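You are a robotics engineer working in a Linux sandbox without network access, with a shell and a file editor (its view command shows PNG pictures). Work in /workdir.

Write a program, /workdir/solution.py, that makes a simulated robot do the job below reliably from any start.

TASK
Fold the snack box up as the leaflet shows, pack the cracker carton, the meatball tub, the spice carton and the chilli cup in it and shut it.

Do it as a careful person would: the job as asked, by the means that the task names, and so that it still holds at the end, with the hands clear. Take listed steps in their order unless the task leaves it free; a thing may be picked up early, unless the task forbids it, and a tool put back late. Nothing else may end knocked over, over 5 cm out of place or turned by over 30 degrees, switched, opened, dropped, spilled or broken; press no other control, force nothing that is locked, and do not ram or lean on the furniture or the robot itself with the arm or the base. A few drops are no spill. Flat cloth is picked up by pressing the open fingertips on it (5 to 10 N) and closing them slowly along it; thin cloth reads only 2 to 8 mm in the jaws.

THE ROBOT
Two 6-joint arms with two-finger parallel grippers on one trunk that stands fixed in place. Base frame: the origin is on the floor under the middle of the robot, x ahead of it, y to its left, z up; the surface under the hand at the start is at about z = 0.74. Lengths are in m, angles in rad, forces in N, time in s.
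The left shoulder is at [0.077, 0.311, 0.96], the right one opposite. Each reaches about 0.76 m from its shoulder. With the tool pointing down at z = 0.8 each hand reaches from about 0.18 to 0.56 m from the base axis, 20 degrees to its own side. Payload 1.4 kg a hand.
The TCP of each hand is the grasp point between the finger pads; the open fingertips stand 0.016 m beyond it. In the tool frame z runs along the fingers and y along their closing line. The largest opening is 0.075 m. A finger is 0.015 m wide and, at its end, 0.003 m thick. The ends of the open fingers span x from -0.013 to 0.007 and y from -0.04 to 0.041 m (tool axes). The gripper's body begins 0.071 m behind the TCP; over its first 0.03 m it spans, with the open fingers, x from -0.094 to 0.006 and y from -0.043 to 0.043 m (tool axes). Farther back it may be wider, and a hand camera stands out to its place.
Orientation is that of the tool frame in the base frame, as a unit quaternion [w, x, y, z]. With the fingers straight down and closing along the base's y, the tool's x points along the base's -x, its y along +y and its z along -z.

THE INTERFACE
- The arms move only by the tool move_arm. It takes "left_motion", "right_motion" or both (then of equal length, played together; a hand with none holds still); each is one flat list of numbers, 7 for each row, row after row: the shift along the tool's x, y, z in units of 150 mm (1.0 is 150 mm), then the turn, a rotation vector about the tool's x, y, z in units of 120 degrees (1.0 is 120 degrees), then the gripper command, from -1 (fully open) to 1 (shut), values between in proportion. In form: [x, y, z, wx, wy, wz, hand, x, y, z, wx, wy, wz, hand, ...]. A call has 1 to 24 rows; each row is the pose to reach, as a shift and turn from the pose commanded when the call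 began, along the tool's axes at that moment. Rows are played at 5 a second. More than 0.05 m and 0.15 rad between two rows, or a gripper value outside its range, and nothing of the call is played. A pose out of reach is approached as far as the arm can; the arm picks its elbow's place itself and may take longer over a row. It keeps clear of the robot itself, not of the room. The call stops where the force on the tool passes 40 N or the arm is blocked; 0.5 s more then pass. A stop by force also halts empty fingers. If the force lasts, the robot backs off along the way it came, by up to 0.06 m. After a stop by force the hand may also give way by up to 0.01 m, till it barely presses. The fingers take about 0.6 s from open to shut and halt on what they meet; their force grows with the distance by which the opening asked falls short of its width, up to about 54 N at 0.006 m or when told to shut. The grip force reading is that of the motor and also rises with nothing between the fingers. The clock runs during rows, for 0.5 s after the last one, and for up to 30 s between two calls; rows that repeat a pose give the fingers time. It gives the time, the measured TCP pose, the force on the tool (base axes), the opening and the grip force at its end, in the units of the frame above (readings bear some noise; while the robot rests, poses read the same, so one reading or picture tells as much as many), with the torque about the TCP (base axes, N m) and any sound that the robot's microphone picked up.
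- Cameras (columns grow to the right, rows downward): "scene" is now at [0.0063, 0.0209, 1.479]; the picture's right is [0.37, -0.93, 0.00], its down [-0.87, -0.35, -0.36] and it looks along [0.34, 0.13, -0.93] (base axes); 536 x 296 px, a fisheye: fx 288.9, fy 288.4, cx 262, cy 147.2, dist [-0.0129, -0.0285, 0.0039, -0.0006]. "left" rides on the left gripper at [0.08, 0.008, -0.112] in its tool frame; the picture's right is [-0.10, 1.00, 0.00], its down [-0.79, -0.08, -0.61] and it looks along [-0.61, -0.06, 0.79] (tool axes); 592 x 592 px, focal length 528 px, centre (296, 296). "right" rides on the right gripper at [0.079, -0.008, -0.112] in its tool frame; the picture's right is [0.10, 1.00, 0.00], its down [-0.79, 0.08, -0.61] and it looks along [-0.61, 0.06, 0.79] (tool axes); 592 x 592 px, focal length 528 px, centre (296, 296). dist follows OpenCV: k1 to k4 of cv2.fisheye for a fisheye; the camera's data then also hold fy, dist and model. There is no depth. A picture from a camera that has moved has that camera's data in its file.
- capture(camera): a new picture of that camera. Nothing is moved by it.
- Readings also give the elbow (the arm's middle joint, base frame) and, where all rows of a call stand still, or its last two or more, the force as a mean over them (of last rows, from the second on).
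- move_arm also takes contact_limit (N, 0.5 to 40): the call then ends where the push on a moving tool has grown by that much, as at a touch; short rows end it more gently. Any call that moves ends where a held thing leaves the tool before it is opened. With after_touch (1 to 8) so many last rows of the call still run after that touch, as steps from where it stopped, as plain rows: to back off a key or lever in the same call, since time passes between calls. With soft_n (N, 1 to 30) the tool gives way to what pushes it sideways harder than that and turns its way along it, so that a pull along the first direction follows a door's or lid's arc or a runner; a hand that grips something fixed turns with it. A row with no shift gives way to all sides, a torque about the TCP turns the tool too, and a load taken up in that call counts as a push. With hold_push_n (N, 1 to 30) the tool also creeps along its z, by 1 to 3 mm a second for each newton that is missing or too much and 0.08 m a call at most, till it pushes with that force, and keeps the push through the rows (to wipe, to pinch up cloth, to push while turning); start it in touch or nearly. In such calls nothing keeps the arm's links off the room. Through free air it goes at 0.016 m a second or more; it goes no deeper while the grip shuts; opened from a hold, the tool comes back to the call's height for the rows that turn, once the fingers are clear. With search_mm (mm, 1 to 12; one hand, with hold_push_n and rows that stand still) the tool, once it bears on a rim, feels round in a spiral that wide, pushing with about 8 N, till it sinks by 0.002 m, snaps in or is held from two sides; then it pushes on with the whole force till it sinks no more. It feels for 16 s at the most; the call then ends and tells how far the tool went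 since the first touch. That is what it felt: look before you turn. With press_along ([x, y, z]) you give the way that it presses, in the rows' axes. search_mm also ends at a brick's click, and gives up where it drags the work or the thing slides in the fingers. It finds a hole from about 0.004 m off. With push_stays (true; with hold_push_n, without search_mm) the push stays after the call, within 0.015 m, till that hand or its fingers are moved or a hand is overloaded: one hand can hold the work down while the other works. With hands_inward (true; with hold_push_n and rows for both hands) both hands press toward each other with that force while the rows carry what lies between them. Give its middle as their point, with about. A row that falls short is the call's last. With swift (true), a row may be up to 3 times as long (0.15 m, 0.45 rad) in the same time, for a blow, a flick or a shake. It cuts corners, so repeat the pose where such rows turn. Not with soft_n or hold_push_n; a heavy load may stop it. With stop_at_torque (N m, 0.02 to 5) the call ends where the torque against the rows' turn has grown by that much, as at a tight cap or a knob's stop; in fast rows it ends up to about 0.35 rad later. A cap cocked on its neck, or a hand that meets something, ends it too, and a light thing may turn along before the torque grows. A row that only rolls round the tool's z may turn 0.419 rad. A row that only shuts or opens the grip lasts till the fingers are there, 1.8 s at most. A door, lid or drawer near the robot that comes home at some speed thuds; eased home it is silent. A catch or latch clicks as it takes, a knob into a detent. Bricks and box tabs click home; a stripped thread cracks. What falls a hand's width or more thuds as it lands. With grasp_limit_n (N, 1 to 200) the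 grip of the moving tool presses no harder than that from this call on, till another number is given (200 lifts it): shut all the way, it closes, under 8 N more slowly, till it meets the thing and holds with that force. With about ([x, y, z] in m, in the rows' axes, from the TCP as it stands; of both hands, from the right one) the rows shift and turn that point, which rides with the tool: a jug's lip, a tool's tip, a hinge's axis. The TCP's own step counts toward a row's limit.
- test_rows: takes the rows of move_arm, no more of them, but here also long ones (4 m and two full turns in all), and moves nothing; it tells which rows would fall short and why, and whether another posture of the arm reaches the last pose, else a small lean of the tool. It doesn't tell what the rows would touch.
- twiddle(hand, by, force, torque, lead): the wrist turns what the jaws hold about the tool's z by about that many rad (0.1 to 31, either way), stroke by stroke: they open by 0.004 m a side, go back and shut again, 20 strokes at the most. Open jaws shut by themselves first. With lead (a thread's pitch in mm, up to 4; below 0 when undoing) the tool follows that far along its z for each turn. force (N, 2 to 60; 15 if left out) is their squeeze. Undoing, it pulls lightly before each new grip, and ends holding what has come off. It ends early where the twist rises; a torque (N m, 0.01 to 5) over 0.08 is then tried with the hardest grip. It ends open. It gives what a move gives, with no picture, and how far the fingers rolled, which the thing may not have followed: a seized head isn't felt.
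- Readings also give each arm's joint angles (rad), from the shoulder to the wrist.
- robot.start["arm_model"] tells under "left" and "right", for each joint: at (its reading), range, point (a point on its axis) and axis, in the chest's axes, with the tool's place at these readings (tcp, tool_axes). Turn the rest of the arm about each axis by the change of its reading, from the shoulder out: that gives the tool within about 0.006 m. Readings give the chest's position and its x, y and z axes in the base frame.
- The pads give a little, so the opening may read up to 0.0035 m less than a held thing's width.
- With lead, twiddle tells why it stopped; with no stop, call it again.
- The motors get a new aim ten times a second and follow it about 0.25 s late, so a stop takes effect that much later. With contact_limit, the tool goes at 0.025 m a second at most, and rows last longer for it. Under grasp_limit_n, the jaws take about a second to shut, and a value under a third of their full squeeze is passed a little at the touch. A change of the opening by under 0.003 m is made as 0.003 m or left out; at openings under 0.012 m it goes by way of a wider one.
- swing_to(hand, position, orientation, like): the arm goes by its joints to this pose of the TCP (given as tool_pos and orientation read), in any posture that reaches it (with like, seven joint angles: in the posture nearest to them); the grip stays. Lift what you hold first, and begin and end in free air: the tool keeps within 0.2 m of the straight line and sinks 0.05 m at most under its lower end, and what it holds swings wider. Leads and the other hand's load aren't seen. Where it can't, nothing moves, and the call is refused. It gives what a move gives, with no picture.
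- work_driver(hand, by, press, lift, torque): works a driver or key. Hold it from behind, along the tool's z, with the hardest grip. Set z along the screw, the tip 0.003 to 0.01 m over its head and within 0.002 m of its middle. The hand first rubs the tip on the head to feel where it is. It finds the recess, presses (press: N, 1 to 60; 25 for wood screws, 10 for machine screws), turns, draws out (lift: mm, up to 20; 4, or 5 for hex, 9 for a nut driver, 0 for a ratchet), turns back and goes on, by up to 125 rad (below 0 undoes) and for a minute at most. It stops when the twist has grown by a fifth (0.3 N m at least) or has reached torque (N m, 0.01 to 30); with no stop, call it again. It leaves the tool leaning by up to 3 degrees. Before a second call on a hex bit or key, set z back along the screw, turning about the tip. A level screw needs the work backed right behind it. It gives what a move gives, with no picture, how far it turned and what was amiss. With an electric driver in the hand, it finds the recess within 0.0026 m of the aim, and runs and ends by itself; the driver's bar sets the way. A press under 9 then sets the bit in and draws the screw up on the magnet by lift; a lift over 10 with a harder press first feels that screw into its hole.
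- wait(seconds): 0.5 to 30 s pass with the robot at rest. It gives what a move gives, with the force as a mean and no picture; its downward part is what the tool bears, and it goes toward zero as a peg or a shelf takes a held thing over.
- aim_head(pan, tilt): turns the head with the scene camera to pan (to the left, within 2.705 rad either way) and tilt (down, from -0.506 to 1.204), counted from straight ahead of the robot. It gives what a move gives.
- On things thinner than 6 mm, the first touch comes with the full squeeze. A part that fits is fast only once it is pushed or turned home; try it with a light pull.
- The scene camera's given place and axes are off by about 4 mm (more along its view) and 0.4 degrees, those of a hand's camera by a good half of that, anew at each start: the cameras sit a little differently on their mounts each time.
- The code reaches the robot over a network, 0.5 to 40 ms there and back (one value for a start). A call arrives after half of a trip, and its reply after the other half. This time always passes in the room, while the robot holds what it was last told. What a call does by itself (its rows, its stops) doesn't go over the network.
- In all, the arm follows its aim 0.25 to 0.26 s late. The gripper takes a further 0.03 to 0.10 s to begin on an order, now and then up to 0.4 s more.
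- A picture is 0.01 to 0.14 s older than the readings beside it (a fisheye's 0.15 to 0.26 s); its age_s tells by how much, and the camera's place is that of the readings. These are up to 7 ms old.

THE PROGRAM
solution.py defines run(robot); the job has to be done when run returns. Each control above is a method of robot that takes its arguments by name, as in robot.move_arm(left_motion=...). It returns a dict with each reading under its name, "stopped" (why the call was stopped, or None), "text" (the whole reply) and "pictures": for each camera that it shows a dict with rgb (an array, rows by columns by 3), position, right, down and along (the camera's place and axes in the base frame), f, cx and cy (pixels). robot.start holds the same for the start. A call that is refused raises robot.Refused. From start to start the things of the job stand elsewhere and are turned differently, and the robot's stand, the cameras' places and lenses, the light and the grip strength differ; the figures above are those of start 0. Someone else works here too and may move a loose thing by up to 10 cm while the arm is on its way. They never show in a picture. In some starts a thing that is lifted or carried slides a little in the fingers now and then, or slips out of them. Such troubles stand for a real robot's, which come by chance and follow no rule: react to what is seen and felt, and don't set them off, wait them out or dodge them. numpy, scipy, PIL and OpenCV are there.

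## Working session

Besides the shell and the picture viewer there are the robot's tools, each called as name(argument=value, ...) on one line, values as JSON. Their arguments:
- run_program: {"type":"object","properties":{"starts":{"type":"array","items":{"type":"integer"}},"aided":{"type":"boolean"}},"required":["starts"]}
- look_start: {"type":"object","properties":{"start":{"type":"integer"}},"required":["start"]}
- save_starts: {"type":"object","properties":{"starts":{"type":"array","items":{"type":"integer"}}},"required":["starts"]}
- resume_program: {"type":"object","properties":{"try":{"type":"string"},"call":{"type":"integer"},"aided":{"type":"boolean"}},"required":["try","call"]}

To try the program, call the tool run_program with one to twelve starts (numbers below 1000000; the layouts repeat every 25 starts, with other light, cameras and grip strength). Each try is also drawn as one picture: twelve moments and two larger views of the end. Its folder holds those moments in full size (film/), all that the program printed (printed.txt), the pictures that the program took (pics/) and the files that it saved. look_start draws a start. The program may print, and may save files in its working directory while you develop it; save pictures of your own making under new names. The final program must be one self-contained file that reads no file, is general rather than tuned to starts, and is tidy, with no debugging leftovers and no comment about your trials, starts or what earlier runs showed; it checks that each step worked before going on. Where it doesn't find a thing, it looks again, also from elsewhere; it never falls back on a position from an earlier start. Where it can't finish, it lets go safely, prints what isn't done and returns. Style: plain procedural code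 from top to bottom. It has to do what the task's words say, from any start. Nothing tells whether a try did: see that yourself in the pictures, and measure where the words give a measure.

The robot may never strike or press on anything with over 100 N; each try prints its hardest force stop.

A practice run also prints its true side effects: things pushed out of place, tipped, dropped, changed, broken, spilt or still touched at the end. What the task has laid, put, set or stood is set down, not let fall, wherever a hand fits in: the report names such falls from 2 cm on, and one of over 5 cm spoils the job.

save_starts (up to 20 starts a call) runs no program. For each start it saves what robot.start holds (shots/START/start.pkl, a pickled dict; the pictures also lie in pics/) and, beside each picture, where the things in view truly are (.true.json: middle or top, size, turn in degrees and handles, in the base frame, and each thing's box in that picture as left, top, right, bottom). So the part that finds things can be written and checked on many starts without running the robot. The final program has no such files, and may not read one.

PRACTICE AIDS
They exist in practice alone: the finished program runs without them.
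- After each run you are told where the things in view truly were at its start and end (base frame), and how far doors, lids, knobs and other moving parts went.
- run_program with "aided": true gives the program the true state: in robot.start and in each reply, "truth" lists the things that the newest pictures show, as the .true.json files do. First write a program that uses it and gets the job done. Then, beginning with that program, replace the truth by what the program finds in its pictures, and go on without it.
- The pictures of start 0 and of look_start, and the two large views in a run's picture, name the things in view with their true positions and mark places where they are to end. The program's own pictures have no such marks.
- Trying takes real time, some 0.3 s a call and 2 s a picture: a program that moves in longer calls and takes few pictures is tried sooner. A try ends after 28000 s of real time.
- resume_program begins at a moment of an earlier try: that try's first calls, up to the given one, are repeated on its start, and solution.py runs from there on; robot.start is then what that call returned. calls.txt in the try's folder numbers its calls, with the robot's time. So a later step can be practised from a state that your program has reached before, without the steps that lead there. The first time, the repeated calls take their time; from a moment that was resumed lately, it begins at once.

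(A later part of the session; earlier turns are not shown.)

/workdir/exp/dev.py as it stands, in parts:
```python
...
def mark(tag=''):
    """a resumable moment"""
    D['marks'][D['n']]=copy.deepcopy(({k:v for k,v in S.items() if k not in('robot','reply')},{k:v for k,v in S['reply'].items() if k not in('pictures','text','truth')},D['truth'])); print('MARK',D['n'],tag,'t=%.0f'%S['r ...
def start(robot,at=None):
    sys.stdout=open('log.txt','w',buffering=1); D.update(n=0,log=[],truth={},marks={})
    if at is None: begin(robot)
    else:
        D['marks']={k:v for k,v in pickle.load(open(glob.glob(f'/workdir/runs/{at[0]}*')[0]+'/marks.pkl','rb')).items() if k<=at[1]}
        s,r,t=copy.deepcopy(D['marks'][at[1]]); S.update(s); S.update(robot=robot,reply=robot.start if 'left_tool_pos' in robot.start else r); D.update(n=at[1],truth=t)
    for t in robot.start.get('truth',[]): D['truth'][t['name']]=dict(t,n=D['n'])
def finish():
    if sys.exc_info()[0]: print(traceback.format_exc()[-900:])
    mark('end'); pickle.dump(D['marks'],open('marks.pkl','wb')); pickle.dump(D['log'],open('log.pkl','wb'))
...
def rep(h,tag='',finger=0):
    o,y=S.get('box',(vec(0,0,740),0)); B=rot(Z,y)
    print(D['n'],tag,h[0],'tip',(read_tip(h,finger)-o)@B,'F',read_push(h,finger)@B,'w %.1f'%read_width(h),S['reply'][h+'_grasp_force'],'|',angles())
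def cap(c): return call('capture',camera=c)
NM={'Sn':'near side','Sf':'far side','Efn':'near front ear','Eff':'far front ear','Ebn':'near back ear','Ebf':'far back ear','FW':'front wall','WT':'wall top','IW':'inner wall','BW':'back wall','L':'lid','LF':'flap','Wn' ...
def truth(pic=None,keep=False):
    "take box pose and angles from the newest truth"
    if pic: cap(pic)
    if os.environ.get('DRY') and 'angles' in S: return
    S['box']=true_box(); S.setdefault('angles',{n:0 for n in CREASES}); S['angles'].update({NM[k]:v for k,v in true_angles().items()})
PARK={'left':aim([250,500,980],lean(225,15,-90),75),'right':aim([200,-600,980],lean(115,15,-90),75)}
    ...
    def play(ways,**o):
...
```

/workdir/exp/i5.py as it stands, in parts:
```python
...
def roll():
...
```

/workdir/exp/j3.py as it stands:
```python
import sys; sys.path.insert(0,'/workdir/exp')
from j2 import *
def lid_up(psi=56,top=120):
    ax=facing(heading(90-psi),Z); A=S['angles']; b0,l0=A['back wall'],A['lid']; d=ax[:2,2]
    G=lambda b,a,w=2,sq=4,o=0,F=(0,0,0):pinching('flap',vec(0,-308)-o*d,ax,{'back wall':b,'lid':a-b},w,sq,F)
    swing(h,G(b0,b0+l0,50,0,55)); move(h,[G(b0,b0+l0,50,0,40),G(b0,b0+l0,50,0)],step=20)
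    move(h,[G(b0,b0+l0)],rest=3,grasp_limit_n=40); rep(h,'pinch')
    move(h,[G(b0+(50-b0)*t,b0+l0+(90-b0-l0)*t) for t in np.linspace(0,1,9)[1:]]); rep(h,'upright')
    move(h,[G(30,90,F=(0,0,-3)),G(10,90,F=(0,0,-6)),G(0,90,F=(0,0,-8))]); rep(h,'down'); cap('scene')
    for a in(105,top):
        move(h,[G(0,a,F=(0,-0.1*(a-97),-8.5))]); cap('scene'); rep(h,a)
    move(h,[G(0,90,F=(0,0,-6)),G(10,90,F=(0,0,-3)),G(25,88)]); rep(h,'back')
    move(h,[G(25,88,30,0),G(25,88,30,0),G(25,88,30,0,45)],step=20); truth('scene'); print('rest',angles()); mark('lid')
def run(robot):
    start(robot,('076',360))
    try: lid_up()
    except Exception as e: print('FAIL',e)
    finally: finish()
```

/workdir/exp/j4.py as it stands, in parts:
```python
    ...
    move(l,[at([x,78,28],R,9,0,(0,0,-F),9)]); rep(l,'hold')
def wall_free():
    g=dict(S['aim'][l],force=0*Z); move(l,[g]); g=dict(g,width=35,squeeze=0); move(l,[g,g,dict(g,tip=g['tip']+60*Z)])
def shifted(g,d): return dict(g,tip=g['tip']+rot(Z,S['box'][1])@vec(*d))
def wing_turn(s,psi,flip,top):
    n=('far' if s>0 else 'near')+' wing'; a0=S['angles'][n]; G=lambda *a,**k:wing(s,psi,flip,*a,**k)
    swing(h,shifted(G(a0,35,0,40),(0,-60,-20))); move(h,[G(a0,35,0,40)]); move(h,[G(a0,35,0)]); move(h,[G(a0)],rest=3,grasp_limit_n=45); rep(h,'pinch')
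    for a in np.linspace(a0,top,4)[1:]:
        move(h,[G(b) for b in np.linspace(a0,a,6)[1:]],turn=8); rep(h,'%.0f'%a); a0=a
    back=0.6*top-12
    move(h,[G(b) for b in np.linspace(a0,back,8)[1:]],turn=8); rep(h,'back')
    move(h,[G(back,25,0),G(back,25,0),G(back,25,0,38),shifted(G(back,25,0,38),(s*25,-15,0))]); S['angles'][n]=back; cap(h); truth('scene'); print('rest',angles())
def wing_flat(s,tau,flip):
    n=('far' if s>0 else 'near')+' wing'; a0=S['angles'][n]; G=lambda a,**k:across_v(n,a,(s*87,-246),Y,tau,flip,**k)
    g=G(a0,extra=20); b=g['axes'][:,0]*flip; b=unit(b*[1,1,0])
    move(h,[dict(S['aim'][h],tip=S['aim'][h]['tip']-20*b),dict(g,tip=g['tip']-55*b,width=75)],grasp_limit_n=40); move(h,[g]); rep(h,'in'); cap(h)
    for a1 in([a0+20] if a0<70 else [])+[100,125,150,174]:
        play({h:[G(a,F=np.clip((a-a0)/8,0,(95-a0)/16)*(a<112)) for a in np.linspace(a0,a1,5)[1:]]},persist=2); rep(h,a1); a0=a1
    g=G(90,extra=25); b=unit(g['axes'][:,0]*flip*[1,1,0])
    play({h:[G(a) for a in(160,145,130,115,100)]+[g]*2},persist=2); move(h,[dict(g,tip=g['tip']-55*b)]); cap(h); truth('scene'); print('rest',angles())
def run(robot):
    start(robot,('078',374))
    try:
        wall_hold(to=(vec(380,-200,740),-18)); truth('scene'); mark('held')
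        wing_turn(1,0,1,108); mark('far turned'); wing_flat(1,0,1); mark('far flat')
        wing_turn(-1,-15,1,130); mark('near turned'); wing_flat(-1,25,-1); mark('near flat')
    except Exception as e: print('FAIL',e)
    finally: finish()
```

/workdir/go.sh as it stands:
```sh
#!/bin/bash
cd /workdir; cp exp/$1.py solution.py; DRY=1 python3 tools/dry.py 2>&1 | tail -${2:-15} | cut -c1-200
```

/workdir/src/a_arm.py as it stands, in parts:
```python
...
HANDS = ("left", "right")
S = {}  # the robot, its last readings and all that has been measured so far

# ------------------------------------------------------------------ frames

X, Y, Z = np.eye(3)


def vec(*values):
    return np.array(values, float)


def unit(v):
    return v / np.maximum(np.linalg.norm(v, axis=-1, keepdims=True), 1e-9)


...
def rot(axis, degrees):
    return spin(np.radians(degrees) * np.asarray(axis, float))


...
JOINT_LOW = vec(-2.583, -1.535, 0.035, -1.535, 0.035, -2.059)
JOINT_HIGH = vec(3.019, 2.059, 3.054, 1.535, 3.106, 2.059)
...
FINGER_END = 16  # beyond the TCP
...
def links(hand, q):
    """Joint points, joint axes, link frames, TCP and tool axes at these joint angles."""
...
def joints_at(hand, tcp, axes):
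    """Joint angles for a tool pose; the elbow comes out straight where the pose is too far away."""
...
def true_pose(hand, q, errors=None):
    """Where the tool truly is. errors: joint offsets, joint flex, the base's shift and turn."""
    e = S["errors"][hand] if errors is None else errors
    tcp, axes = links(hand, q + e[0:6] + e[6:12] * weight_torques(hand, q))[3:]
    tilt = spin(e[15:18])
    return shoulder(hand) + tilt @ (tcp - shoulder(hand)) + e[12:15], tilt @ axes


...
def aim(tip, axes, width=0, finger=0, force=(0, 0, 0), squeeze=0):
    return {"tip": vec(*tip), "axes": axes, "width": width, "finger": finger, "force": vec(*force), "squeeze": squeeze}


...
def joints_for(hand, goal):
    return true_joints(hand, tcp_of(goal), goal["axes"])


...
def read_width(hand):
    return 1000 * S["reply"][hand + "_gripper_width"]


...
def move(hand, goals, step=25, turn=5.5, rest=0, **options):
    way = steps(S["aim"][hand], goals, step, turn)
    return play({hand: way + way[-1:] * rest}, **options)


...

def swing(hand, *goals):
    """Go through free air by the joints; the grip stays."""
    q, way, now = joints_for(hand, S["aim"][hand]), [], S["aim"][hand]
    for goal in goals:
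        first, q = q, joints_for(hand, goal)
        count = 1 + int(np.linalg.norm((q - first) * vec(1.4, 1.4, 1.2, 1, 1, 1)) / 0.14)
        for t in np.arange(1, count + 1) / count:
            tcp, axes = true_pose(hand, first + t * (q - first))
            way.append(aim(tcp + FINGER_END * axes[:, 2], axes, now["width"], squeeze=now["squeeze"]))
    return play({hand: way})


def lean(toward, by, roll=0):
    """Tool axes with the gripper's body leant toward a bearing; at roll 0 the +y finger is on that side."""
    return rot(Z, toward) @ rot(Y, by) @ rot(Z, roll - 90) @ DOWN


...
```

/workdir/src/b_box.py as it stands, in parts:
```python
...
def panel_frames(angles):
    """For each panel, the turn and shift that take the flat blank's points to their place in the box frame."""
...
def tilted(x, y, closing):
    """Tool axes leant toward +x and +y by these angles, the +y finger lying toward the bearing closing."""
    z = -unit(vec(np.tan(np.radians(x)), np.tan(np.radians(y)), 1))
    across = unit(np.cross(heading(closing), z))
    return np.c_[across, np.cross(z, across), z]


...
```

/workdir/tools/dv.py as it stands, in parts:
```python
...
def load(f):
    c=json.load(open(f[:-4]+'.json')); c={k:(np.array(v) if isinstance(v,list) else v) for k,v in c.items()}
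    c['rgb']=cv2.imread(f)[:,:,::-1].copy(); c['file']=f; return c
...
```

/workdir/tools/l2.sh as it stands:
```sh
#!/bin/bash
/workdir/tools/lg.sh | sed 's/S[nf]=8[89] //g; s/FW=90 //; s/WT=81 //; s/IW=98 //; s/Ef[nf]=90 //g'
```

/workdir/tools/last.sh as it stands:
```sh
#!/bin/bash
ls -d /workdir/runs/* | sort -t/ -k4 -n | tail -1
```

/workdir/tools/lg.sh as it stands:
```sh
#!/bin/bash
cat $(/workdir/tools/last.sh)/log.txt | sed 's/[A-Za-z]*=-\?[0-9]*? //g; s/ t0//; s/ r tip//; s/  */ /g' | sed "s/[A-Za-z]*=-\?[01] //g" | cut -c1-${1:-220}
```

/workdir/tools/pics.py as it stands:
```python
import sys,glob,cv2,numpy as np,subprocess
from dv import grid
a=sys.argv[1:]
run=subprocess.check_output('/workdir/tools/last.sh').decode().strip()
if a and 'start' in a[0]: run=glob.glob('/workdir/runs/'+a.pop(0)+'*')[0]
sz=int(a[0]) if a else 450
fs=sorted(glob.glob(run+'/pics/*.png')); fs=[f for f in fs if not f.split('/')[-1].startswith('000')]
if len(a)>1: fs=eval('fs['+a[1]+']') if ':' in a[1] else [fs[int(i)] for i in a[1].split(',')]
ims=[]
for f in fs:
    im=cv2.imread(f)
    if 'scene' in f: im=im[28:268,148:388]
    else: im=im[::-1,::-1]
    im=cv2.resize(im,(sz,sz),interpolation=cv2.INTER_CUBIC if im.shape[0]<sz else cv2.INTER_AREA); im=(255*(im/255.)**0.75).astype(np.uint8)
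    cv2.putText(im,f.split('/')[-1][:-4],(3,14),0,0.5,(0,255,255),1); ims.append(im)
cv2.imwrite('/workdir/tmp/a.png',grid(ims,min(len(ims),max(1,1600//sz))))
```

```bash
cd /workdir; tools/l2.sh | sed 's/Eb[nf]=[0-9]* //g; s/WT=77 //; s/IW=102 //'; cd tools; python3 pics.py 320 -15:
```

```text
380 hold l tip [ 0.6 76.9 23.8] F [ 0.8 0.2 -8. ] w 9.0 24.7 | L=42 LF=13 box 379 -201 0 y-18
MARK 381 held t=555
385 pinch [ 114.7 -171. 130.7] F [ 0.3 0.3 -0.4] w 2.1 51.3 | BW=26 L=42 LF=13 box 379 -201 0 y-18
386 37 [ 110.5 -156. 136.5] F [-0.1 0. 0.3] w 2.1 50.7 | BW=25 L=43 LF=13 Wf=35 box 379 -201 0 y-18
387 72 [ 96.4 -145.7 140.5] F [-0.1 0. 0.1] w 2.1 51.4 | BW=25 L=43 LF=13 Wf=71 box 379 -201 0 y-18
388 108 [ 78.4 -145.8 141. ] F [-0.1 0. 0.2] w 2.1 51.0 | BW=26 L=42 LF=13 Wf=107 box 379 -201 0 y-18
389 back [ 103.3 -150.2 139.5] F [ 0.1 0.3 -0. ] w 2.1 50.7 | BW=27 L=42 LF=13 Wf=53 box 379 -201 1 y-19
rest IW=103 BW=27 L=42 LF=13 Wf=53 box 379 -201 1 y-19
MARK 392 far turned t=572
394 in [ 83.9 -156.6 134.4] F [-0.4 0.2 0.1] w 73.1 0.5 | IW=103 BW=28 L=43 LF=13 Wf=55 box 379 -201 0 y-19
396 72.9 [ 72.1 -152. 138.3] F [-1.7 0.5 -1.2] w 66.3 0.7 | BW=29 L=41 LF=13 Wf=82 box 378 -201 1 y-19
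397 100 [ 73.4 -150.7 137. ] F [-2.3 -0.6 0.3] w 51.7 0.8 | BW=28 L=43 LF=13 Wf=95 box 377 -201 0 y-19
398 125 [ 77.6 -155.2 135.5] F [-2.5 -0.2 0.2] w 38.2 0.1 | BW=25 L=44 LF=13 Wf=101 box 376 -201 0 y-20
399 150 [ 71. -163.3 133.8] F [-2.8 0.5 0.3] w 24.4 1.7 | BW=26 L=44 LF=13 Wf=119 box 374 -201 1 y-21
400 174 [ 67.9 -170.4 131.2] F [-2.8 0.4 0. ] w 7.9 7.8 | BW=26 L=44 LF=13 Wf=159 box 373 -201 0 y-21
rest BW=27 L=44 LF=13 Wf=81 box 372 -200 1 y-22
MARK 404 far flat t=589
408 pinch [-119.3 -165.8 140.6] F [-1. 2.1 -6.1] w 0.8 51.9 | L=78 LF=-4 Wn=2 Wf=81 box 363 -204 0 y-22
409 43 [-134.9 -169.8 133.6] F [4.9 9.5 2.4] w 1.8 51.5 | WT=73 L=57 LF=11 Wf=81 box 384 -188 6 y-33 t4
410 87 [-140.7 -138.3 140.5] F [ 8.8 10. -3.4] w 37.5 47.9 | WT=57 L=48 LF=9 Wn=8 Wf=81 box 382 -191 13 y-43 t8
 >> 411 stopped in row 6 (right hand): the held thing left the tool; the commanded pose is now the measured one
414 130 [ -81. -138.5 142.4] F [-0.3 -0.6 0.6] w 0.0 4.5 | WT=73 BW=3 L=35 Wf=80 box 379 -194 0 y-18
415 back [ -99.8 -138.4 142.8] F [ 0.1 -0.4 0.3] w 0.0 3.2 | WT=73 BW=3 L=35 Wf=80 box 379 -193 0 y-18
rest WT=73 BW=3 L=35 Wf=80 box 379 -193 0 y-18
MARK 418 near turned t=611
 >> 420 right hand out of reach, approached as far as the arm can: row 2 (row 2: joint 4, 6 at its end (1 is at the shoulder); short by 0.01 m and 0.105 rad)
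 >> 424 right hand out of reach, approached as far as the arm can: row 1 (row 1: joint 4, 6 at its end (1 is at the shoulder); short by 0.005 m and 0.035 rad)
427 in [ 67.9 -256.7 91.3] F [ 0. 0.3 -0.1] w 75.0 0.1 | WT=73 BW=2 L=27 Wf=80 box 378 -193 1 y-18
 >> 429 right hand out of reach, approached as far as the arm can: row 1 (row 1: joint 4, 6 at its end (1 is at the shoulder); short by 0.027 m and 0.122 rad)
432 21.2 [ 65.3 -255. 89.3] F [ 0.1 0.1 -0. ] w 75.0 0.0 | WT=73 BW=2 L=27 Wf=80 box 379 -193 0 y-18
 >> 433 right hand out of reach, approached as far as the arm can: row 1 (row 1: joint 6 at its end (1 is at the shoulder); short by 0.025 m and 0.035 rad)
436 100 [ 54. -247.7 84.7] F [-0.2 -0.5 0.4] w 75.0 0.1 | WT=73 BW=2 L=27 Wf=80 box 379 -193 0 y-18
 >> 437 right hand out of reach, approached as far as the arm can: row 5 (row 5: the arm would meet the robot's body; short by 0.003 m and 0.017 rad)
 >> 437 stopped in row 6 (right hand): the held thing left the tool; the commanded pose is now the measured one
 >> 441 right hand out of reach, approached as far as the arm can: row 1 (row 1: the arm would meet the robot's body; short by 0.006 m and 0.07 rad)
444 125 [ -57.8 -216.6 82.8] F [-0.1 -0.3 0.2] w 45.6 0.0 | WT=74 BW=6 L=37 LF=-2 Wf=80 box 372 -190 0 y-19
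 >> 445 right hand out of reach, approached as far as the arm can: row 1 (row 1: the arm would meet the robot's body; short by 0.002 m and 0.07 rad)
448 150 [ -55.2 -219.9 79.8] F [-0.1 -0.2 0.3] w 34.7 0.1 | WT=74 BW=5 L=37 Wf=80 box 372 -191 0 y-19
 >> 449 right hand out of reach, approached as far as the arm can: row 2 (row 2: the arm would meet the robot's body; short by 0.003 m and 0.157 rad)
452 174 [ -51.9 -224. 76.1] F [ 0. 0.2 -0.2] w 19.9 2.2 | WT=74 BW=3 L=36 LF=7 Wf=80 box 373 -191 0 y-19
 >> 453 right hand out of reach, approached as far as the arm can: row 2 (row 2: the arm would meet the robot's body; short by 0.004 m and 0.14 rad)
 >> 457 right hand out of reach, approached as far as the arm can: row 2 (row 2: the arm would meet the robot's body; short by 0.021 m and 0.087 rad)
rest BW=3 L=34 LF=2 Wf=80 box 374 -191 0 y-18
MARK 462 near flat t=650
MARK 462 end t=650
```

View /workdir/tmp/a.png

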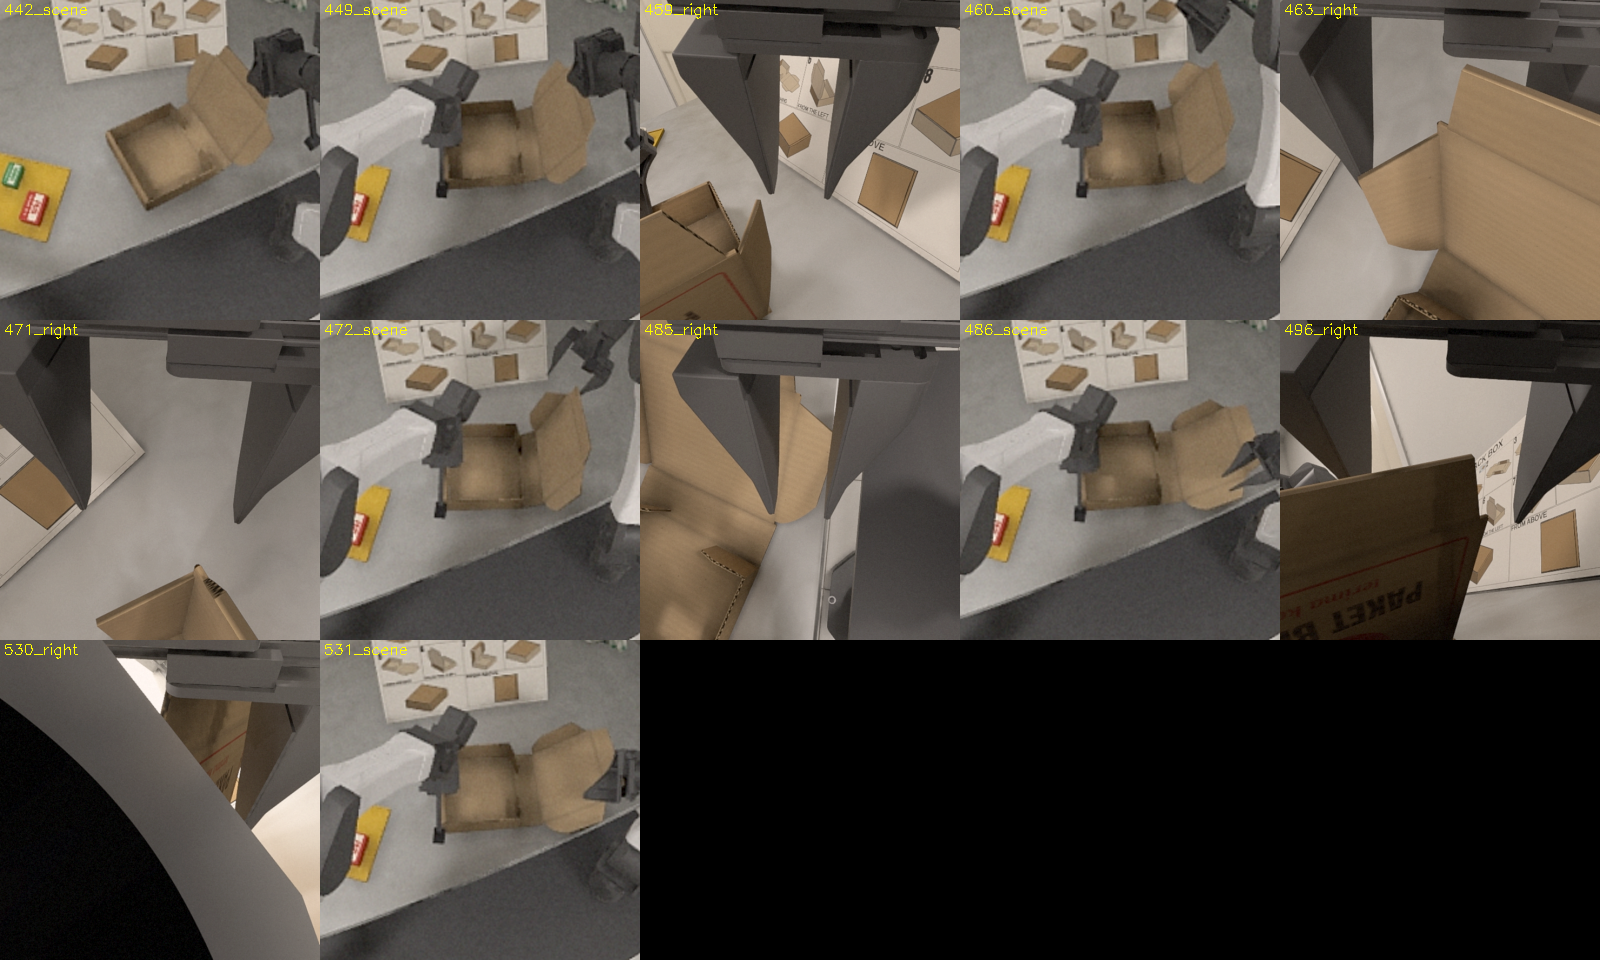

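```bash
cd /workdir
python3 -c "
import pickle,numpy as np
np.set_printoptions(precision=0,suppress=True)
print(pickle.load(open('tmp/guard.pkl','rb')))"; cat tools/kin.py | head -40; python3 - <<'E'
import json,glob,numpy as np
for s in range(25):
    t=json.load(open(glob.glob(f'/workdir/shots/{s}/pics/*scene.true.json')[0]))
    t=t if isinstance(t,list) else t.get('things',t)
    for o in t:
        if 'leaflet' in o['name']: print(s,[round(1000*v) for v in o['centre']],o['yaw'],end=' | ')
    for o in t:
        if o['name']=='snack box': print([round(1000*v) for v in o['centre']],o['yaw'],end=' ')
    print([o['name'] for o in t if not o['name'].startswith(('snack','goods','cracker','meat','spice','chilli'))])
E
```

```text
[[  12.    7.   47.  -24.    1.  -60.    0.]
 [  10.   -5.   16.  -42.  -34.  -72.    1.]
 [  -0.    4.   -7. -105.   21.  -58.    1.]
 [   3.   11.    8. -101.  -28.  -59.    1.]
 [   1.  -67.  -66.  -35.   78.  -87.    1.]
 [ -83.  -51.  -88.  -89.   51.  -80.    1.]
 [ -36.  -16. -127.  -57.   13. -128.    1.]
 [  95.   -2. -129.   79.    9.  -94.    5.]
 [ -14.  -22. -104.   99.   27. -135.    2.]
 [   3.   -3.  -16.    8.   -6.   78.   24.]
 [ -65.   -2.    6.  -61.    5.   -9.   47.]
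 [ -25.   32.   38.  -21.   -5.   74.   26.]
 [-238.  -92.  -26.  -24.  -40.  -35.  -17.]]
import numpy as np
from scipy.spatial.transform import Rotation as Rot
def Rx(a): return Rot.from_rotvec([np.radians(a),0,0]).as_matrix()
def Ry(a): return Rot.from_rotvec([0,np.radians(a),0]).as_matrix()
def Rz(a): return Rot.from_rotvec([0,0,np.radians(a)]).as_matrix()
DOWN=np.diag([-1.,1,-1])
LO=np.array([-2.583,-1.535,0.035,-1.535,0.035,-2.059]);HI=np.array([3.019,2.059,3.054,1.535,3.106,2.059])
L1=0.264;L2=np.hypot(0.245,0.06);A2=np.arctan2(0.06,0.245)
def ik(h,p,R):
    s=1 if h=='left' else -1
    w=np.array(p)-0.1664*R[:,2]-0.044*R[:,0]-np.array([0.06,0.3*s,0.96])
    yaw=np.arctan2(w[1],w[0]); Q=Rz(-np.degrees(yaw))@R
    z=Q[:,2]; side=np.arcsin(np.clip(z[1],-1,1)); pitch=np.arctan2(-z[2],z[0])
    if pitch<-np.pi/2: pitch+=2*np.pi
    r=np.hypot(w[0],w[1])-0.02-0.074*np.cos(pitch); hh=w[2]+0.074*np.sin(pitch)
    d=np.hypot(r,hh); c=(L1**2+L2**2-d*d)/(2*L1*L2)
    if abs(c)>1: return None
    el=np.arccos(c); q3=np.pi-el+A2
    q1=np.arctan2(r,hh)-np.arccos((L1**2+d*d-L2**2)/(2*L1*d))
    q4=pitch-(q1+q3-np.pi/2)
    M=(Ry(np.degrees(pitch))@Rz(np.degrees(side))).T@Q
    roll=np.arctan2(M[2,1],M[1,1])
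    return np.array([-s*yaw,q1,q3,q4,np.pi/2+s*side,-s*roll])
def margin(h,p,R):
    q=ik(h,p,R)
    return -9 if q is None else min((q-LO).min(),(HI-q).min())
if __name__=='__main__':
    import pickle
    for s in (0,1,7):
        st=pickle.load(open(f'shots/{s}/start.pkl','rb'))
        for h in ('left','right'):
            q=st[h+'_orientation']; R=Rot.from_quat([*q[1:],q[0]]).as_matrix()
            print(ik(h,st[h+'_tool_pos'],R).round(3),st[h+'_joint angles'])
    for p,R in [([0.25,-0.6,1.0],Rz(-60)@Ry(-15)@DOWN),([0.52,-0.2,0.98],Ry(-20)@DOWN),([0.55,-0.1,0.95],Ry(-15)@DOWN),([0.55,-0.3,0.95],Ry(-15)@DOWN),([0.40,-0.15,0.92],Ry(15)@DOWN),([0.40,-0.35,0.95],Ry(5)@DOWN)]:
        print(ik('right',p,R),margin('right',p,R))
    for z in (0.76,0.8,0.85,0.9,0.95,1.0):
      for tilt in (-45,-20,0,20):
        rs=[r for r in np.arange(0.05,0.8,0.005) if margin('right',[0.06+r,-0.3,z],Ry(tilt)@DOWN)>0.03]
        print(z,tilt,(round(rs[0],3),round(rs[-1],3)) if rs else None,end=' | ')
      print()
[380, -217, 742] 157.0 []
[396, -327, 741] -175.0 []
[458, -87, 741] -168.0 []
[348, -163, 741] -177.0 []
[392, -187, 741] -180.0 []
[527, -183, 741] 151.0 []
[338, -75, 741] -160.0 []
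[420, -213, 741] -171.0 []
[458, -253, 741] -170.0 []
[341, -143, 741] -165.0 []
[435, -170, 741] 175.0 []
[398, -169, 741] 176.0 []
[384, -107, 741] 177.0 []
[393, -144, 741] -154.0 []
[461, -65, 742] -166.0 []
[413, -307, 741] 157.0 []
[370, -137, 741] 173.0 []
[393, -135, 741] 160.0 []
[496, -228, 741] 167.0 []
19 [668, -288, 873] -81.0 | [282, -237, 741] 164.0 []
[371, -254, 741] -177.0 []
[438, -221, 741] 169.0 []
[485, -117, 741] 167.0 []
[412, -288, 741] 179.0 []
[420, -139, 741] -168.0 []
```

```bash
cd /workdir; cat > src/c_route.py <<'E'


# ------------------------------------------------------------------ routes through free air

FINGER_BALLS = vec([0, 11, 6], [0, -5, 7], [-13, -5, 7], [-3, -28, 9], [-30, -28, 9],
                   [-5, -55, 12], [-30, -55, 12], [-58, -55, 12])  # tool x, z and radius
HAND_BALLS = vec(*[[x, y, -88, 22] for x in (-12, -44, -76) for y in (-48, 0, 48)],
                 [-44, 0, -125, 38], [-44, 0, -165, 42], [40, 0, -115, 14], [82, 0, -115, 24])
ROOM = 18  # that a route keeps from everything


def arm_balls(hand, q, width):
    """Middles and radii of balls that fill the hand and the forearm."""
    points, _, _, tcp, axes = links(hand, q)
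    x, z, radius = FINGER_BALLS.T
    local = np.vstack([np.c_[x, s * (width / 2 + radius - 4), z, radius] for s in (1, -1)] + [HAND_BALLS])
    arm = [points[2] + t * (points[3] - points[2]) for t in (0.25, 0.5, 0.75, 1)] + [points[4]]
    return np.vstack([tcp + local[:, :3] @ axes.T, arm]), np.r_[local[:, 3], [45] * len(arm)]


def card_points(spacing=10):
    """Points all over the box as it stands, in the base frame."""
    grid = np.mgrid[-140:141:spacing, -325:187:spacing].reshape(2, -1).T
    points = []
    for name, (turn, shift) in panel_frames(S["angles"]).items():
        outline = np.float32(PANELS[name][3])
        rim = np.linspace(outline, np.roll(outline, 1, 0), 16).reshape(-1, 2)
        flat = np.vstack([rim, grid[((grid > outline.min(0)) & (grid < outline.max(0) - 4)).all(1)]])
        points.append(np.c_[flat, np.ones(len(flat))] @ turn.T + shift)
    return S["box"][0] + np.vstack(points) @ rot(Z, S["box"][1]).T


def room_around(hand, width):
    """A function that tells how far the arm, at some joint angles, stays from everything known."""
    other = HANDS[hand == "left"]
    others, sizes = arm_balls(other, joints_for(other, S["aim"][other]), read_width(other))
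    things = KDTree(np.vstack([S.get("things", np.zeros((1, 3)))] + ([card_points()] if "angles" in S else [])))

    def room(q):
        middles, radii = arm_balls(hand, q, width)
        x, y, z = middles.T
        plate = np.linalg.norm(np.maximum(0, [x - 161, abs(y) - 467, 798 - z, z - 859]), axis=0)
        post = np.hypot(np.maximum(0, np.hypot(x - 67, abs(y) - 300) - 53), np.maximum(0, z - 978))
        leaflet = np.maximum(0.8 * (S.get("leaflet", 565) - x) + 0.6 * (z - TABLE), z - 1005)
        arms = (np.linalg.norm(middles[:, None] - others, axis=2) - sizes).min(1) - 10
        return (np.min([things.query(middles)[0], z - TABLE, plate, post, leaflet, arms], axis=0) - radii).min()

    return room


def joint_steps(first, last, size):
    count = 1 + int(np.linalg.norm((last - first) * vec(1.4, 1.4, 1.2, 1, 1, 1)) / size)
    return np.linspace(first, last, count + 1)[1:]


def route(hand, first, last, width):
    """Joint angles by way of which the arm gets from first to last without touching anything, or None."""
    room = room_around(hand, width)
    ends = [(q, room(q) - 2) for q in (first, last)]

    def free(a, b):
        return all(room(q) > min([ROOM] + [near + 25 * np.linalg.norm(q - end) for end, near in ends])
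                   for q in joint_steps(a, b, 0.04)[::-1])

    def backed(q, by):
        tcp, axes = links(hand, q)[3:]
        return np.clip(joints_at(hand, tcp + by * unit(Z - axes[:, 2]), axes), JOINT_LOW + 0.1, JOINT_HIGH - 0.1)

    if free(first, last):
        return [last]
    chance, trees = np.random.default_rng(0), ([[first]], [[last]])
    for attempt in range(600):
        tree, facing_tree = trees[attempt % 2], trees[1 - attempt % 2]
        chain = tree[0] if attempt < 6 else tree[chance.integers(len(tree))]
        q = backed(chain[-1], 50 * (1 + attempt // 2) if attempt < 6 else 30) + (attempt >= 6) * chance.normal(0, 0.22, 6)
        if (q > JOINT_LOW + 0.08).all() and (q < JOINT_HIGH - 0.08).all() and q[2] > 0.5 and free(chain[-1], q):
            tree.append(chain + [q])
            nearest = min(facing_tree, key=lambda c: np.linalg.norm(c[-1] - q))
            if free(q, nearest[-1]):
                return (chain + [q] + nearest[::-1])[::1 - 2 * (attempt % 2)][1:]
    return None


def swing(hand, goal):
    """Go round everything to an aim in free air; the grip stays."""
    now, q = S["aim"][hand], joints_for(hand, S["aim"][hand])
    stations = route(hand, q, joints_for(hand, goal), read_width(hand))
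    if stations is None:
        raise Trouble("no free way for the " + hand + " hand")
    way = []
    for first, last in zip([q] + stations, stations):
        for q in joint_steps(first, last, 0.14):
            tcp, axes = true_pose(hand, q)
            way.append(aim(tcp + FINGER_END * axes[:, 2], axes, now["width"], squeeze=now["squeeze"]))
        way.append(way[-1])
    return play({hand: way[:-1]})
E
python3 - <<'E'
import re
s=open('/workdir/src/a_arm.py').read()
i=s.index('def swing(hand'); j=s.index('def lean(')
s=s[:i]+s[j:]
s=s.replace("from scipy.spatial.transform import Rotation\n","from scipy.spatial import KDTree\nfrom scipy.spatial.transform import Rotation\n")
s=s.replace('''all that has been measured so far
''','''all that has been measured so far


class Trouble(Exception):
    """A step that could not be done."""

''')
open('/workdir/src/a_arm.py','w').write(s)
s=open('/workdir/exp/dev.py').read()
s=s.replace("def cap(c)","""_route=route
def route(hand,a,b,w):
    t=time.time(); r=_route(hand,a,b,w); rm=room_around(hand,w)
    if r is None or len(r)>1 or min(rm(a),rm(b))<4: print('  route',hand,r and len(r),'room %.0f %.0f'%(rm(a),rm(b)),'%.1fs'%(time.time()-t),file=sys.stderr if os.environ.get('DRY') else sys.stdout)
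    return r
def cap(c)""")
open('/workdir/exp/dev.py','w').write(s)
s=open('/workdir/exp/j4.py').read()
s=s.replace("swing(h,shifted(G(a0,35,0,40),(0,-60,-20))); move(h,[G(a0,35,0,40)]); move","move(h,[dict(S['aim'][h],width=35,squeeze=0)]); swing(h,G(a0,35,0,40)); move")
s=s.replace("move(h,[dict(S['aim'][h],tip=S['aim'][h]['tip']-20*b),dict(g,tip=g['tip']-55*b,width=75)],grasp_limit_n=40)","swing(h,dict(g,tip=g['tip']-55*b)); move(h,[dict(g,tip=g['tip']-55*b,width=75)],rest=1,grasp_limit_n=45)")
s=s.replace("*(a<112)) for a","*(a<112)+1.5*(a>=100)) for a")
s=s.replace("    g=G(90,extra=25)","    move(h,[dict(G(174,F=1),squeeze=3)],rest=2); rep(h,'flat')\n    g=G(90,extra=25)")
s=s.replace("def wall_free","""def wall_move(to,x=5,F=8):
    R=tilted(-28,0,90); move(l,[dict(S['aim'][l],force=0*Z)]); S['box']=to; move(l,[at([x,78,29],R,9,0,(0,0,0),9)],step=12,turn=3)
    move(l,[at([x,78,28],R,9,0,(0,0,-F),9)]); truth('scene'); rep(l,'hold')
def wall_free""")
s=s[:s.index('def run')]+'''def run(robot):
    start(robot,('079',392)); S['leaflet']=600
    try:
        wing_flat(1,0,1); mark('far flat'); swing(h,PARK[h]); wall_move((vec(410,-190,740),-5))
        wing_turn(-1,-10,1,140); mark('near turned'); wing_flat(-1,25,-1); mark('near flat')
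    except Exception as e: print('FAIL',e); raise
    finally: finish()
'''
open('/workdir/exp/j4.py','w').write(s)
E
./go.sh j4 22
```

```text
  route right 2 room 24 37 0.1s
  route right 3 room 172 2 0.0s
```

resume_program(try="079_start4", call=392, aided=true)

```text
start 4: the program ran to its end; ended at 652 s after 63 calls; force stops 0; side effects: snack box is still touched; snack box front is still touched; snack box inner is still touched; picture: runs/080_start4/film.png
truly, at the start (base frame, m): snack box middle [0.392, -0.187, 0.741], turned -180.0 degrees; cracker carton middle [0.344, 0.103, 0.761], turned 144.0 degrees; snack box inside top [0.392, -0.189, 0.743], turned -180.0 degrees; meatball tub middle [0.513, 0.233, 0.762], turned 144.0 degrees; spice carton middle [0.437, 0.128, 0.76], turned 144.0 degrees; chilli cup middle [0.414, 0.225, 0.761], turned 144.0 degrees; snack box right front ear middle [0.275, -0.08, 0.741], turned to -0.0 degrees (shut 90.0, open 0.0); snack box right side middle [0.275, -0.187, 0.741], turned to 0.0 degrees (shut 90.0, open 0.0); goods board middle [0.426, 0.173, 0.746], turned 144.0 degrees; snack box front wall middle [0.391, -0.081, 0.741], turned to -0.0 degrees (shut 90.0, open 0.0); snack box wall top middle [0.391, -0.053, 0.741], turned to -0.0 degrees (shut 90.0, open 0.0); snack box inner wall middle [0.391, -0.025, 0.741], turned to -0.0 degrees (shut 90.0, open 0.0); snack box right back ear middle [0.276, -0.293, 0.741], turned to 0.0 degrees (shut 90.0, open 0.0); snack box back wall middle [0.392, -0.293, 0.741], turned to -0.0 degrees (shut 90.0, open 0.0); snack box left front ear middle [0.507, -0.079, 0.741], turned to -0.0 degrees (shut 90.0, open 0.0); snack box left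 side middle [0.508, -0.186, 0.741], turned to 0.0 degrees (shut 90.0, open 0.0)
truly, at the end (base frame, m): snack box middle [0.419, -0.176, 0.743], turned 177.0 degrees; cracker carton middle [0.344, 0.103, 0.761], turned 144.0 degrees; snack box inside top [0.419, -0.177, 0.744], turned 177.0 degrees; meatball tub middle [0.513, 0.233, 0.762], turned 144.0 degrees; spice carton middle [0.437, 0.128, 0.76], turned 144.0 degrees; chilli cup middle [0.414, 0.225, 0.761], turned 144.0 degrees; snack box front wall middle [0.423, -0.095, 0.769], turned to 90.5 degrees (shut 90.0, open 0.0); snack box inner wall middle [0.423, -0.101, 0.77], turned to 104.2 degrees (shut 90.0, open 0.0); snack box wall top middle [0.423, -0.099, 0.794], turned to 76.2 degrees (shut 90.0, open 0.0); snack box right lid wing middle [0.305, -0.344, 0.819], turned to 24.2 degrees (shut 90.0, open 0.0); snack box right side middle [0.327, -0.171, 0.767], turned to 89.2 degrees (shut 90.0, open 0.0); snack box left side middle [0.511, -0.181, 0.767], turned to 88.7 degrees (shut 90.0, open 0.0); snack box lid flap middle [0.405, -0.416, 0.885], turned to -4.8 degrees (shut 90.0, open 0.0); snack box lid middle [0.409, -0.354, 0.811], turned to 37.8 degrees (shut 90.0, open 0.0); snack box right back ear middle [0.35, -0.251, 0.766], turned to 89.4 degrees (shut 90.0, open 0.0); snack box left back ear middle [0.479, -0.264, 0.767], turned to 76.1 degrees (shut 90.0, open 0.0)
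truly, parts that move: snack box right front ear turns from 90 (shut) to 0 (open) degrees: -0 at the start, -0 to -0 on the way, -0 at the end; snack box right side turns from 90 (shut) to 0 (open) degrees: 0 at the start, 0 to 89.2 on the way, 89.2 at the end; snack box front wall turns from 90 (shut) to 0 (open) degrees: -0 at the start, -0 to 90.5 on the way, 90.5 at the end; snack box wall top turns from 90 (shut) to 0 (open) degrees: -0 at the start, -0 to 77.2 on the way, 76.2 at the end; snack box inner wall turns from 90 (shut) to 0 (open) degrees: -0 at the start, -0 to 104.2 on the way, 104.2 at the end; snack box right back ear turns from 90 (shut) to 0 (open) degrees: 0 at the start, 0 to 89.5 on the way, 89.4 at the end; snack box back wall turns from 90 (shut) to 0 (open) degrees: -0 at the start, -0 to 28.8 on the way, 13.5 at the end; snack box left front ear turns from 90 (shut) to 0 (open) degrees: -0 at the start, -0 to -0 on the way, -0 at the end
```

```bash
cd /workdir; sed -i "s/s\/Ef\[nf\]=90 \/\/g'/s\/Ef[nf]=90 \/\/g; s\/Eb[nf]=[0-9]* \/\/g; s\/WT=77 \/\/; s\/IW=10[23] \/\/'/" tools/l2.sh; tools/l2.sh; cd tools; python3 pics.py 320 -10:
```

```text
 route right 2 room 24 37 0.0s
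395 in [ 84. -156.5 134. ] F [-0.7 -0.3 0.7] w 74.8 0.1 | BW=27 L=43 LF=13 Wf=54 box 379 -201 0 y-19
397 72.9 [ 72.4 -152.1 137. ] F [-1.9 0.1 -0.3] w 65.3 0.4 | BW=29 L=42 LF=13 Wf=82 box 378 -201 1 y-19
398 100 [ 67.7 -149.7 136.8] F [-3. -0.7 0.7] w 52.2 0.6 | BW=29 L=43 LF=13 Wf=100 box 376 -201 0 y-20
399 125 [ 69. -153.5 136.1] F [-2.8 -0.3 0.6] w 37.6 0.6 | BW=27 L=44 LF=13 Wf=110 box 374 -201 0 y-21
400 150 [ 62.4 -161.9 133.6] F [-3.1 0.4 0.1] w 22.6 1.7 | BW=26 L=44 LF=13 Wf=130 box 373 -200 0 y-22
 >> 401 stopped in row 4 (right hand): the held thing left the tool; the commanded pose is now the measured one
405 174 [ 58.1 -170.3 130.2] F [-3. 0.6 0.2] w 7.2 4.5 | BW=26 L=43 LF=9 Wf=168 box 372 -200 1 y-22
406 flat [ 58. -170.6 129.8] F [-2.4 0.7 0.2] w 5.3 7.5 | BW=26 L=44 LF=9 Wf=172 box 372 -200 0 y-22
rest BW=27 L=43 LF=10 Wf=99 box 372 -200 1 y-22
MARK 410 far flat t=596
415 hold l tip [ 1.6 78.8 24.3] F [ 0.4 0. -7.7] w 9.0 25.7 | BW=27 L=43 LF=10 Wf=99 box 408 -189 0 y-6
 route right 3 room 172 5 0.0s
419 pinch [-113.5 -170.4 131.5] F [-0.2 1. 0.3] w 2.1 51.5 | BW=8 L=64 LF=-5 Wf=99 box 408 -189 0 y-6
420 47 [-129.9 -159.7 136.5] F [5.3 6.5 3.5] w 5.6 51.8 | L=59 LF=5 Wn=4 Wf=99 box 414 -176 11 y-17 t6
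421 93 [-127.6 -134.7 138.7] F [8.2 5.6 1.1] w 40.4 50.6 | BW=6 L=43 LF=-5 Wn=44 Wf=99 box 412 -174 16 y-25 t10
 >> 422 stopped in row 3 (right hand): the held thing left the tool; the commanded pose is now the measured one
425 140 [ -79.1 -140.3 143.1] F [0. 0. 0.] w 0.0 0.0 | BW=8 L=40 LF=-8 Wn=24 Wf=99 box 418 -179 1 y-5
426 back [ -97.3 -139.1 142.2] F [ 0.2 -0.2 0.4] w 0.0 0.1 | BW=8 L=40 LF=-8 Wn=24 Wf=99 box 418 -179 1 y-5
rest BW=8 L=40 LF=-8 Wn=24 Wf=99 box 417 -179 1 y-5
MARK 429 near turned t=625
 >> 430 right hand out of reach, approached as far as the arm can: row 21 (row 21: joint 4, 6 at its end (1 is at the shoulder); short by 0.006 m and 0.105 rad)
 >> 434 right hand out of reach, approached as far as the arm can: row 1 (row 1: joint 4, 6 at its end (1 is at the shoulder); short by 0.004 m and 0.087 rad)
 >> 438 right hand out of reach, approached as far as the arm can: row 1 (row 1: joint 4, 6 at its end (1 is at the shoulder); short by 0.012 m and 0.087 rad)
441 in [-126.8 -243.4 108.7] F [ 0. 0.2 -0.2] w 75.0 0.1 | BW=9 L=39 LF=-8 Wn=24 Wf=99 box 416 -180 1 y-5
 >> 443 right hand out of reach, approached as far as the arm can: row 1 (row 1: joint 4, 6 at its end (1 is at the shoulder); short by 0.018 m and 0.122 rad)
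446 43.8 [-125.9 -242. 107.4] F [ 0. -0. 0.1] w 75.0 0.0 | IW=104 BW=9 L=39 LF=-8 Wn=24 Wf=99 box 414 -179 2 y-5 t1
447 100 [ -47.7 -202.4 107.5] F [ 0.1 -0. 1.2] w 52.4 0.1 | IW=104 BW=10 L=42 LF=-5 Wn=24 Wf=99 box 421 -176 2 y-2 t1
448 125 [ -53.1 -197.8 105.9] F [-0.4 -0.4 0.4] w 38.4 0.1 | IW=104 BW=11 L=41 LF=-5 Wn=24 Wf=99 box 420 -176 2 y-3 t1
449 150 [ -43.4 -203.3 101.2] F [-0.1 -0. 0.1] w 24.1 0.0 | IW=104 BW=11 L=40 LF=-5 Wn=24 Wf=99 box 420 -176 2 y-3 t1
450 174 [ -39.8 -209.2 96.3] F [ 0. 0.1 -0.2] w 6.1 0.1 | IW=104 BW=11 L=38 LF=-5 Wn=24 Wf=99 box 420 -176 2 y-3 t1
451 flat [ -46.1 -204.5 95.9] F [-0.1 -0.8 0.9] w 4.3 0.0 | IW=104 BW=12 L=38 LF=-5 Wn=24 Wf=99 box 419 -176 2 y-3 t1
rest WT=76 IW=104 L=38 LF=-5 Wn=24 box 419 -176 2 y-3 t1
MARK 455 near flat t=652
MARK 455 end t=652
```

View /workdir/tmp/a.png

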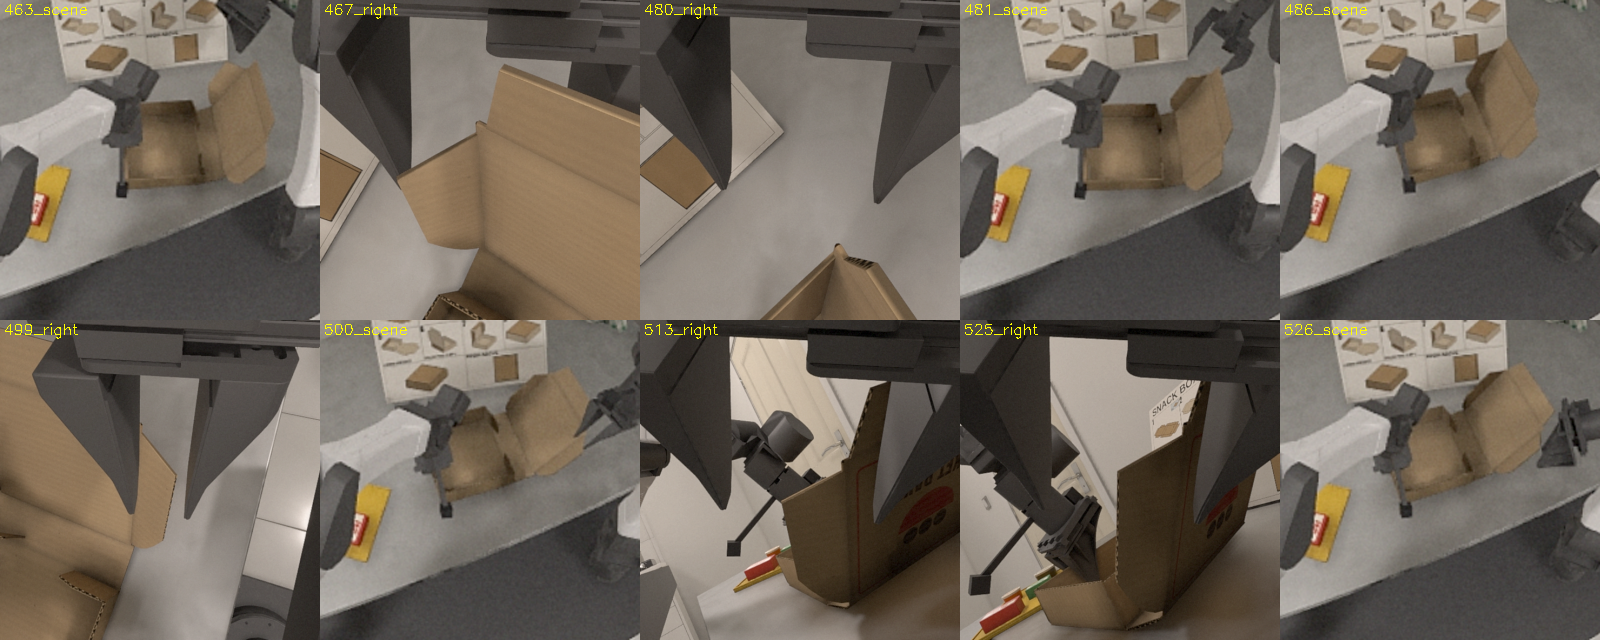

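```bash
cd /workdir; sed -i "s/start(robot,('079',392))/start(robot,('080',410))/; s/wing_flat(1,0,1); mark('far flat'); swing/swing/; s/wing_turn(-1,-10,1,140)/wing_turn(-1,28,1,115)/" exp/j4.py; sed -i "s/move(h,\[dict(G(174,F=1),squeeze=3)\],rest=2)/move(h,[G(174,F=1)],rest=2)/" exp/j4.py;  ./go.sh j4 22
```

```text
(no output)
```

resume_program(try="080_start4", call=410, aided=true)

```text
start 4: the program ran to its end; ended at 649 s after 44 calls; force stops 0; side effects: snack box front is still touched; snack box inner is still touched; picture: runs/081_start4/film.png
truly, at the start (base frame, m): snack box middle [0.392, -0.187, 0.741], turned -180.0 degrees; cracker carton middle [0.344, 0.103, 0.761], turned 144.0 degrees; snack box inside top [0.392, -0.189, 0.743], turned -180.0 degrees; meatball tub middle [0.513, 0.233, 0.762], turned 144.0 degrees; spice carton middle [0.437, 0.128, 0.76], turned 144.0 degrees; chilli cup middle [0.414, 0.225, 0.761], turned 144.0 degrees; snack box right front ear middle [0.275, -0.08, 0.741], turned to -0.0 degrees (shut 90.0, open 0.0); snack box right side middle [0.275, -0.187, 0.741], turned to 0.0 degrees (shut 90.0, open 0.0); goods board middle [0.426, 0.173, 0.746], turned 144.0 degrees; snack box front wall middle [0.391, -0.081, 0.741], turned to -0.0 degrees (shut 90.0, open 0.0); snack box wall top middle [0.391, -0.053, 0.741], turned to -0.0 degrees (shut 90.0, open 0.0); snack box inner wall middle [0.391, -0.025, 0.741], turned to -0.0 degrees (shut 90.0, open 0.0); snack box right back ear middle [0.276, -0.293, 0.741], turned to 0.0 degrees (shut 90.0, open 0.0); snack box back wall middle [0.392, -0.293, 0.741], turned to -0.0 degrees (shut 90.0, open 0.0); snack box left front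 ear middle [0.507, -0.079, 0.741], turned to -0.0 degrees (shut 90.0, open 0.0); snack box left side middle [0.508, -0.186, 0.741], turned to 0.0 degrees (shut 90.0, open 0.0)
truly, at the end (base frame, m): snack box middle [0.422, -0.186, 0.741], turned 178.0 degrees; cracker carton middle [0.344, 0.103, 0.761], turned 144.0 degrees; snack box inside top [0.422, -0.188, 0.743], turned 178.0 degrees; meatball tub middle [0.513, 0.233, 0.762], turned 144.0 degrees; spice carton middle [0.437, 0.128, 0.76], turned 144.0 degrees; chilli cup middle [0.414, 0.225, 0.761], turned 144.0 degrees; snack box wall top middle [0.425, -0.108, 0.791], turned to 77.2 degrees (shut 90.0, open 0.0); snack box inner wall middle [0.425, -0.111, 0.768], turned to 103.1 degrees (shut 90.0, open 0.0); snack box front wall middle [0.425, -0.105, 0.766], turned to 89.8 degrees (shut 90.0, open 0.0); snack box right lid wing middle [0.333, -0.329, 0.839], turned to 97.6 degrees (shut 90.0, open 0.0); snack box right side middle [0.33, -0.183, 0.766], turned to 89.2 degrees (shut 90.0, open 0.0); snack box left side middle [0.514, -0.189, 0.766], turned to 88.4 degrees (shut 90.0, open 0.0); snack box lid flap middle [0.416, -0.388, 0.915], turned to 4.8 degrees (shut 90.0, open 0.0); snack box lid middle [0.417, -0.347, 0.828], turned to 42.5 degrees (shut 90.0, open 0.0); snack box right back ear middle [0.356, -0.263, 0.766], turned to 89.5 degrees (shut 90.0, open 0.0); snack box left back ear middle [0.485, -0.272, 0.767], turned to 79.0 degrees (shut 90.0, open 0.0)
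truly, parts that move: snack box right front ear turns from 90 (shut) to 0 (open) degrees: -0 at the start, -0 to -0 on the way, -0 at the end; snack box right side turns from 90 (shut) to 0 (open) degrees: 0 at the start, 0 to 89.2 on the way, 89.2 at the end; snack box front wall turns from 90 (shut) to 0 (open) degrees: -0 at the start, -0 to 89.9 on the way, 89.8 at the end; snack box wall top turns from 90 (shut) to 0 (open) degrees: -0 at the start, -0 to 77.2 on the way, 77.2 at the end; snack box inner wall turns from 90 (shut) to 0 (open) degrees: -0 at the start, -0 to 103.2 on the way, 103.1 at the end; snack box right back ear turns from 90 (shut) to 0 (open) degrees: 0 at the start, 0 to 89.5 on the way, 89.5 at the end; snack box back wall turns from 90 (shut) to 0 (open) degrees: -0 at the start, -0 to 28.9 on the way, 21.3 at the end; snack box left front ear turns from 90 (shut) to 0 (open) degrees: -0 at the start, -0 to 89.8 on the way, 89.8 at the end
```

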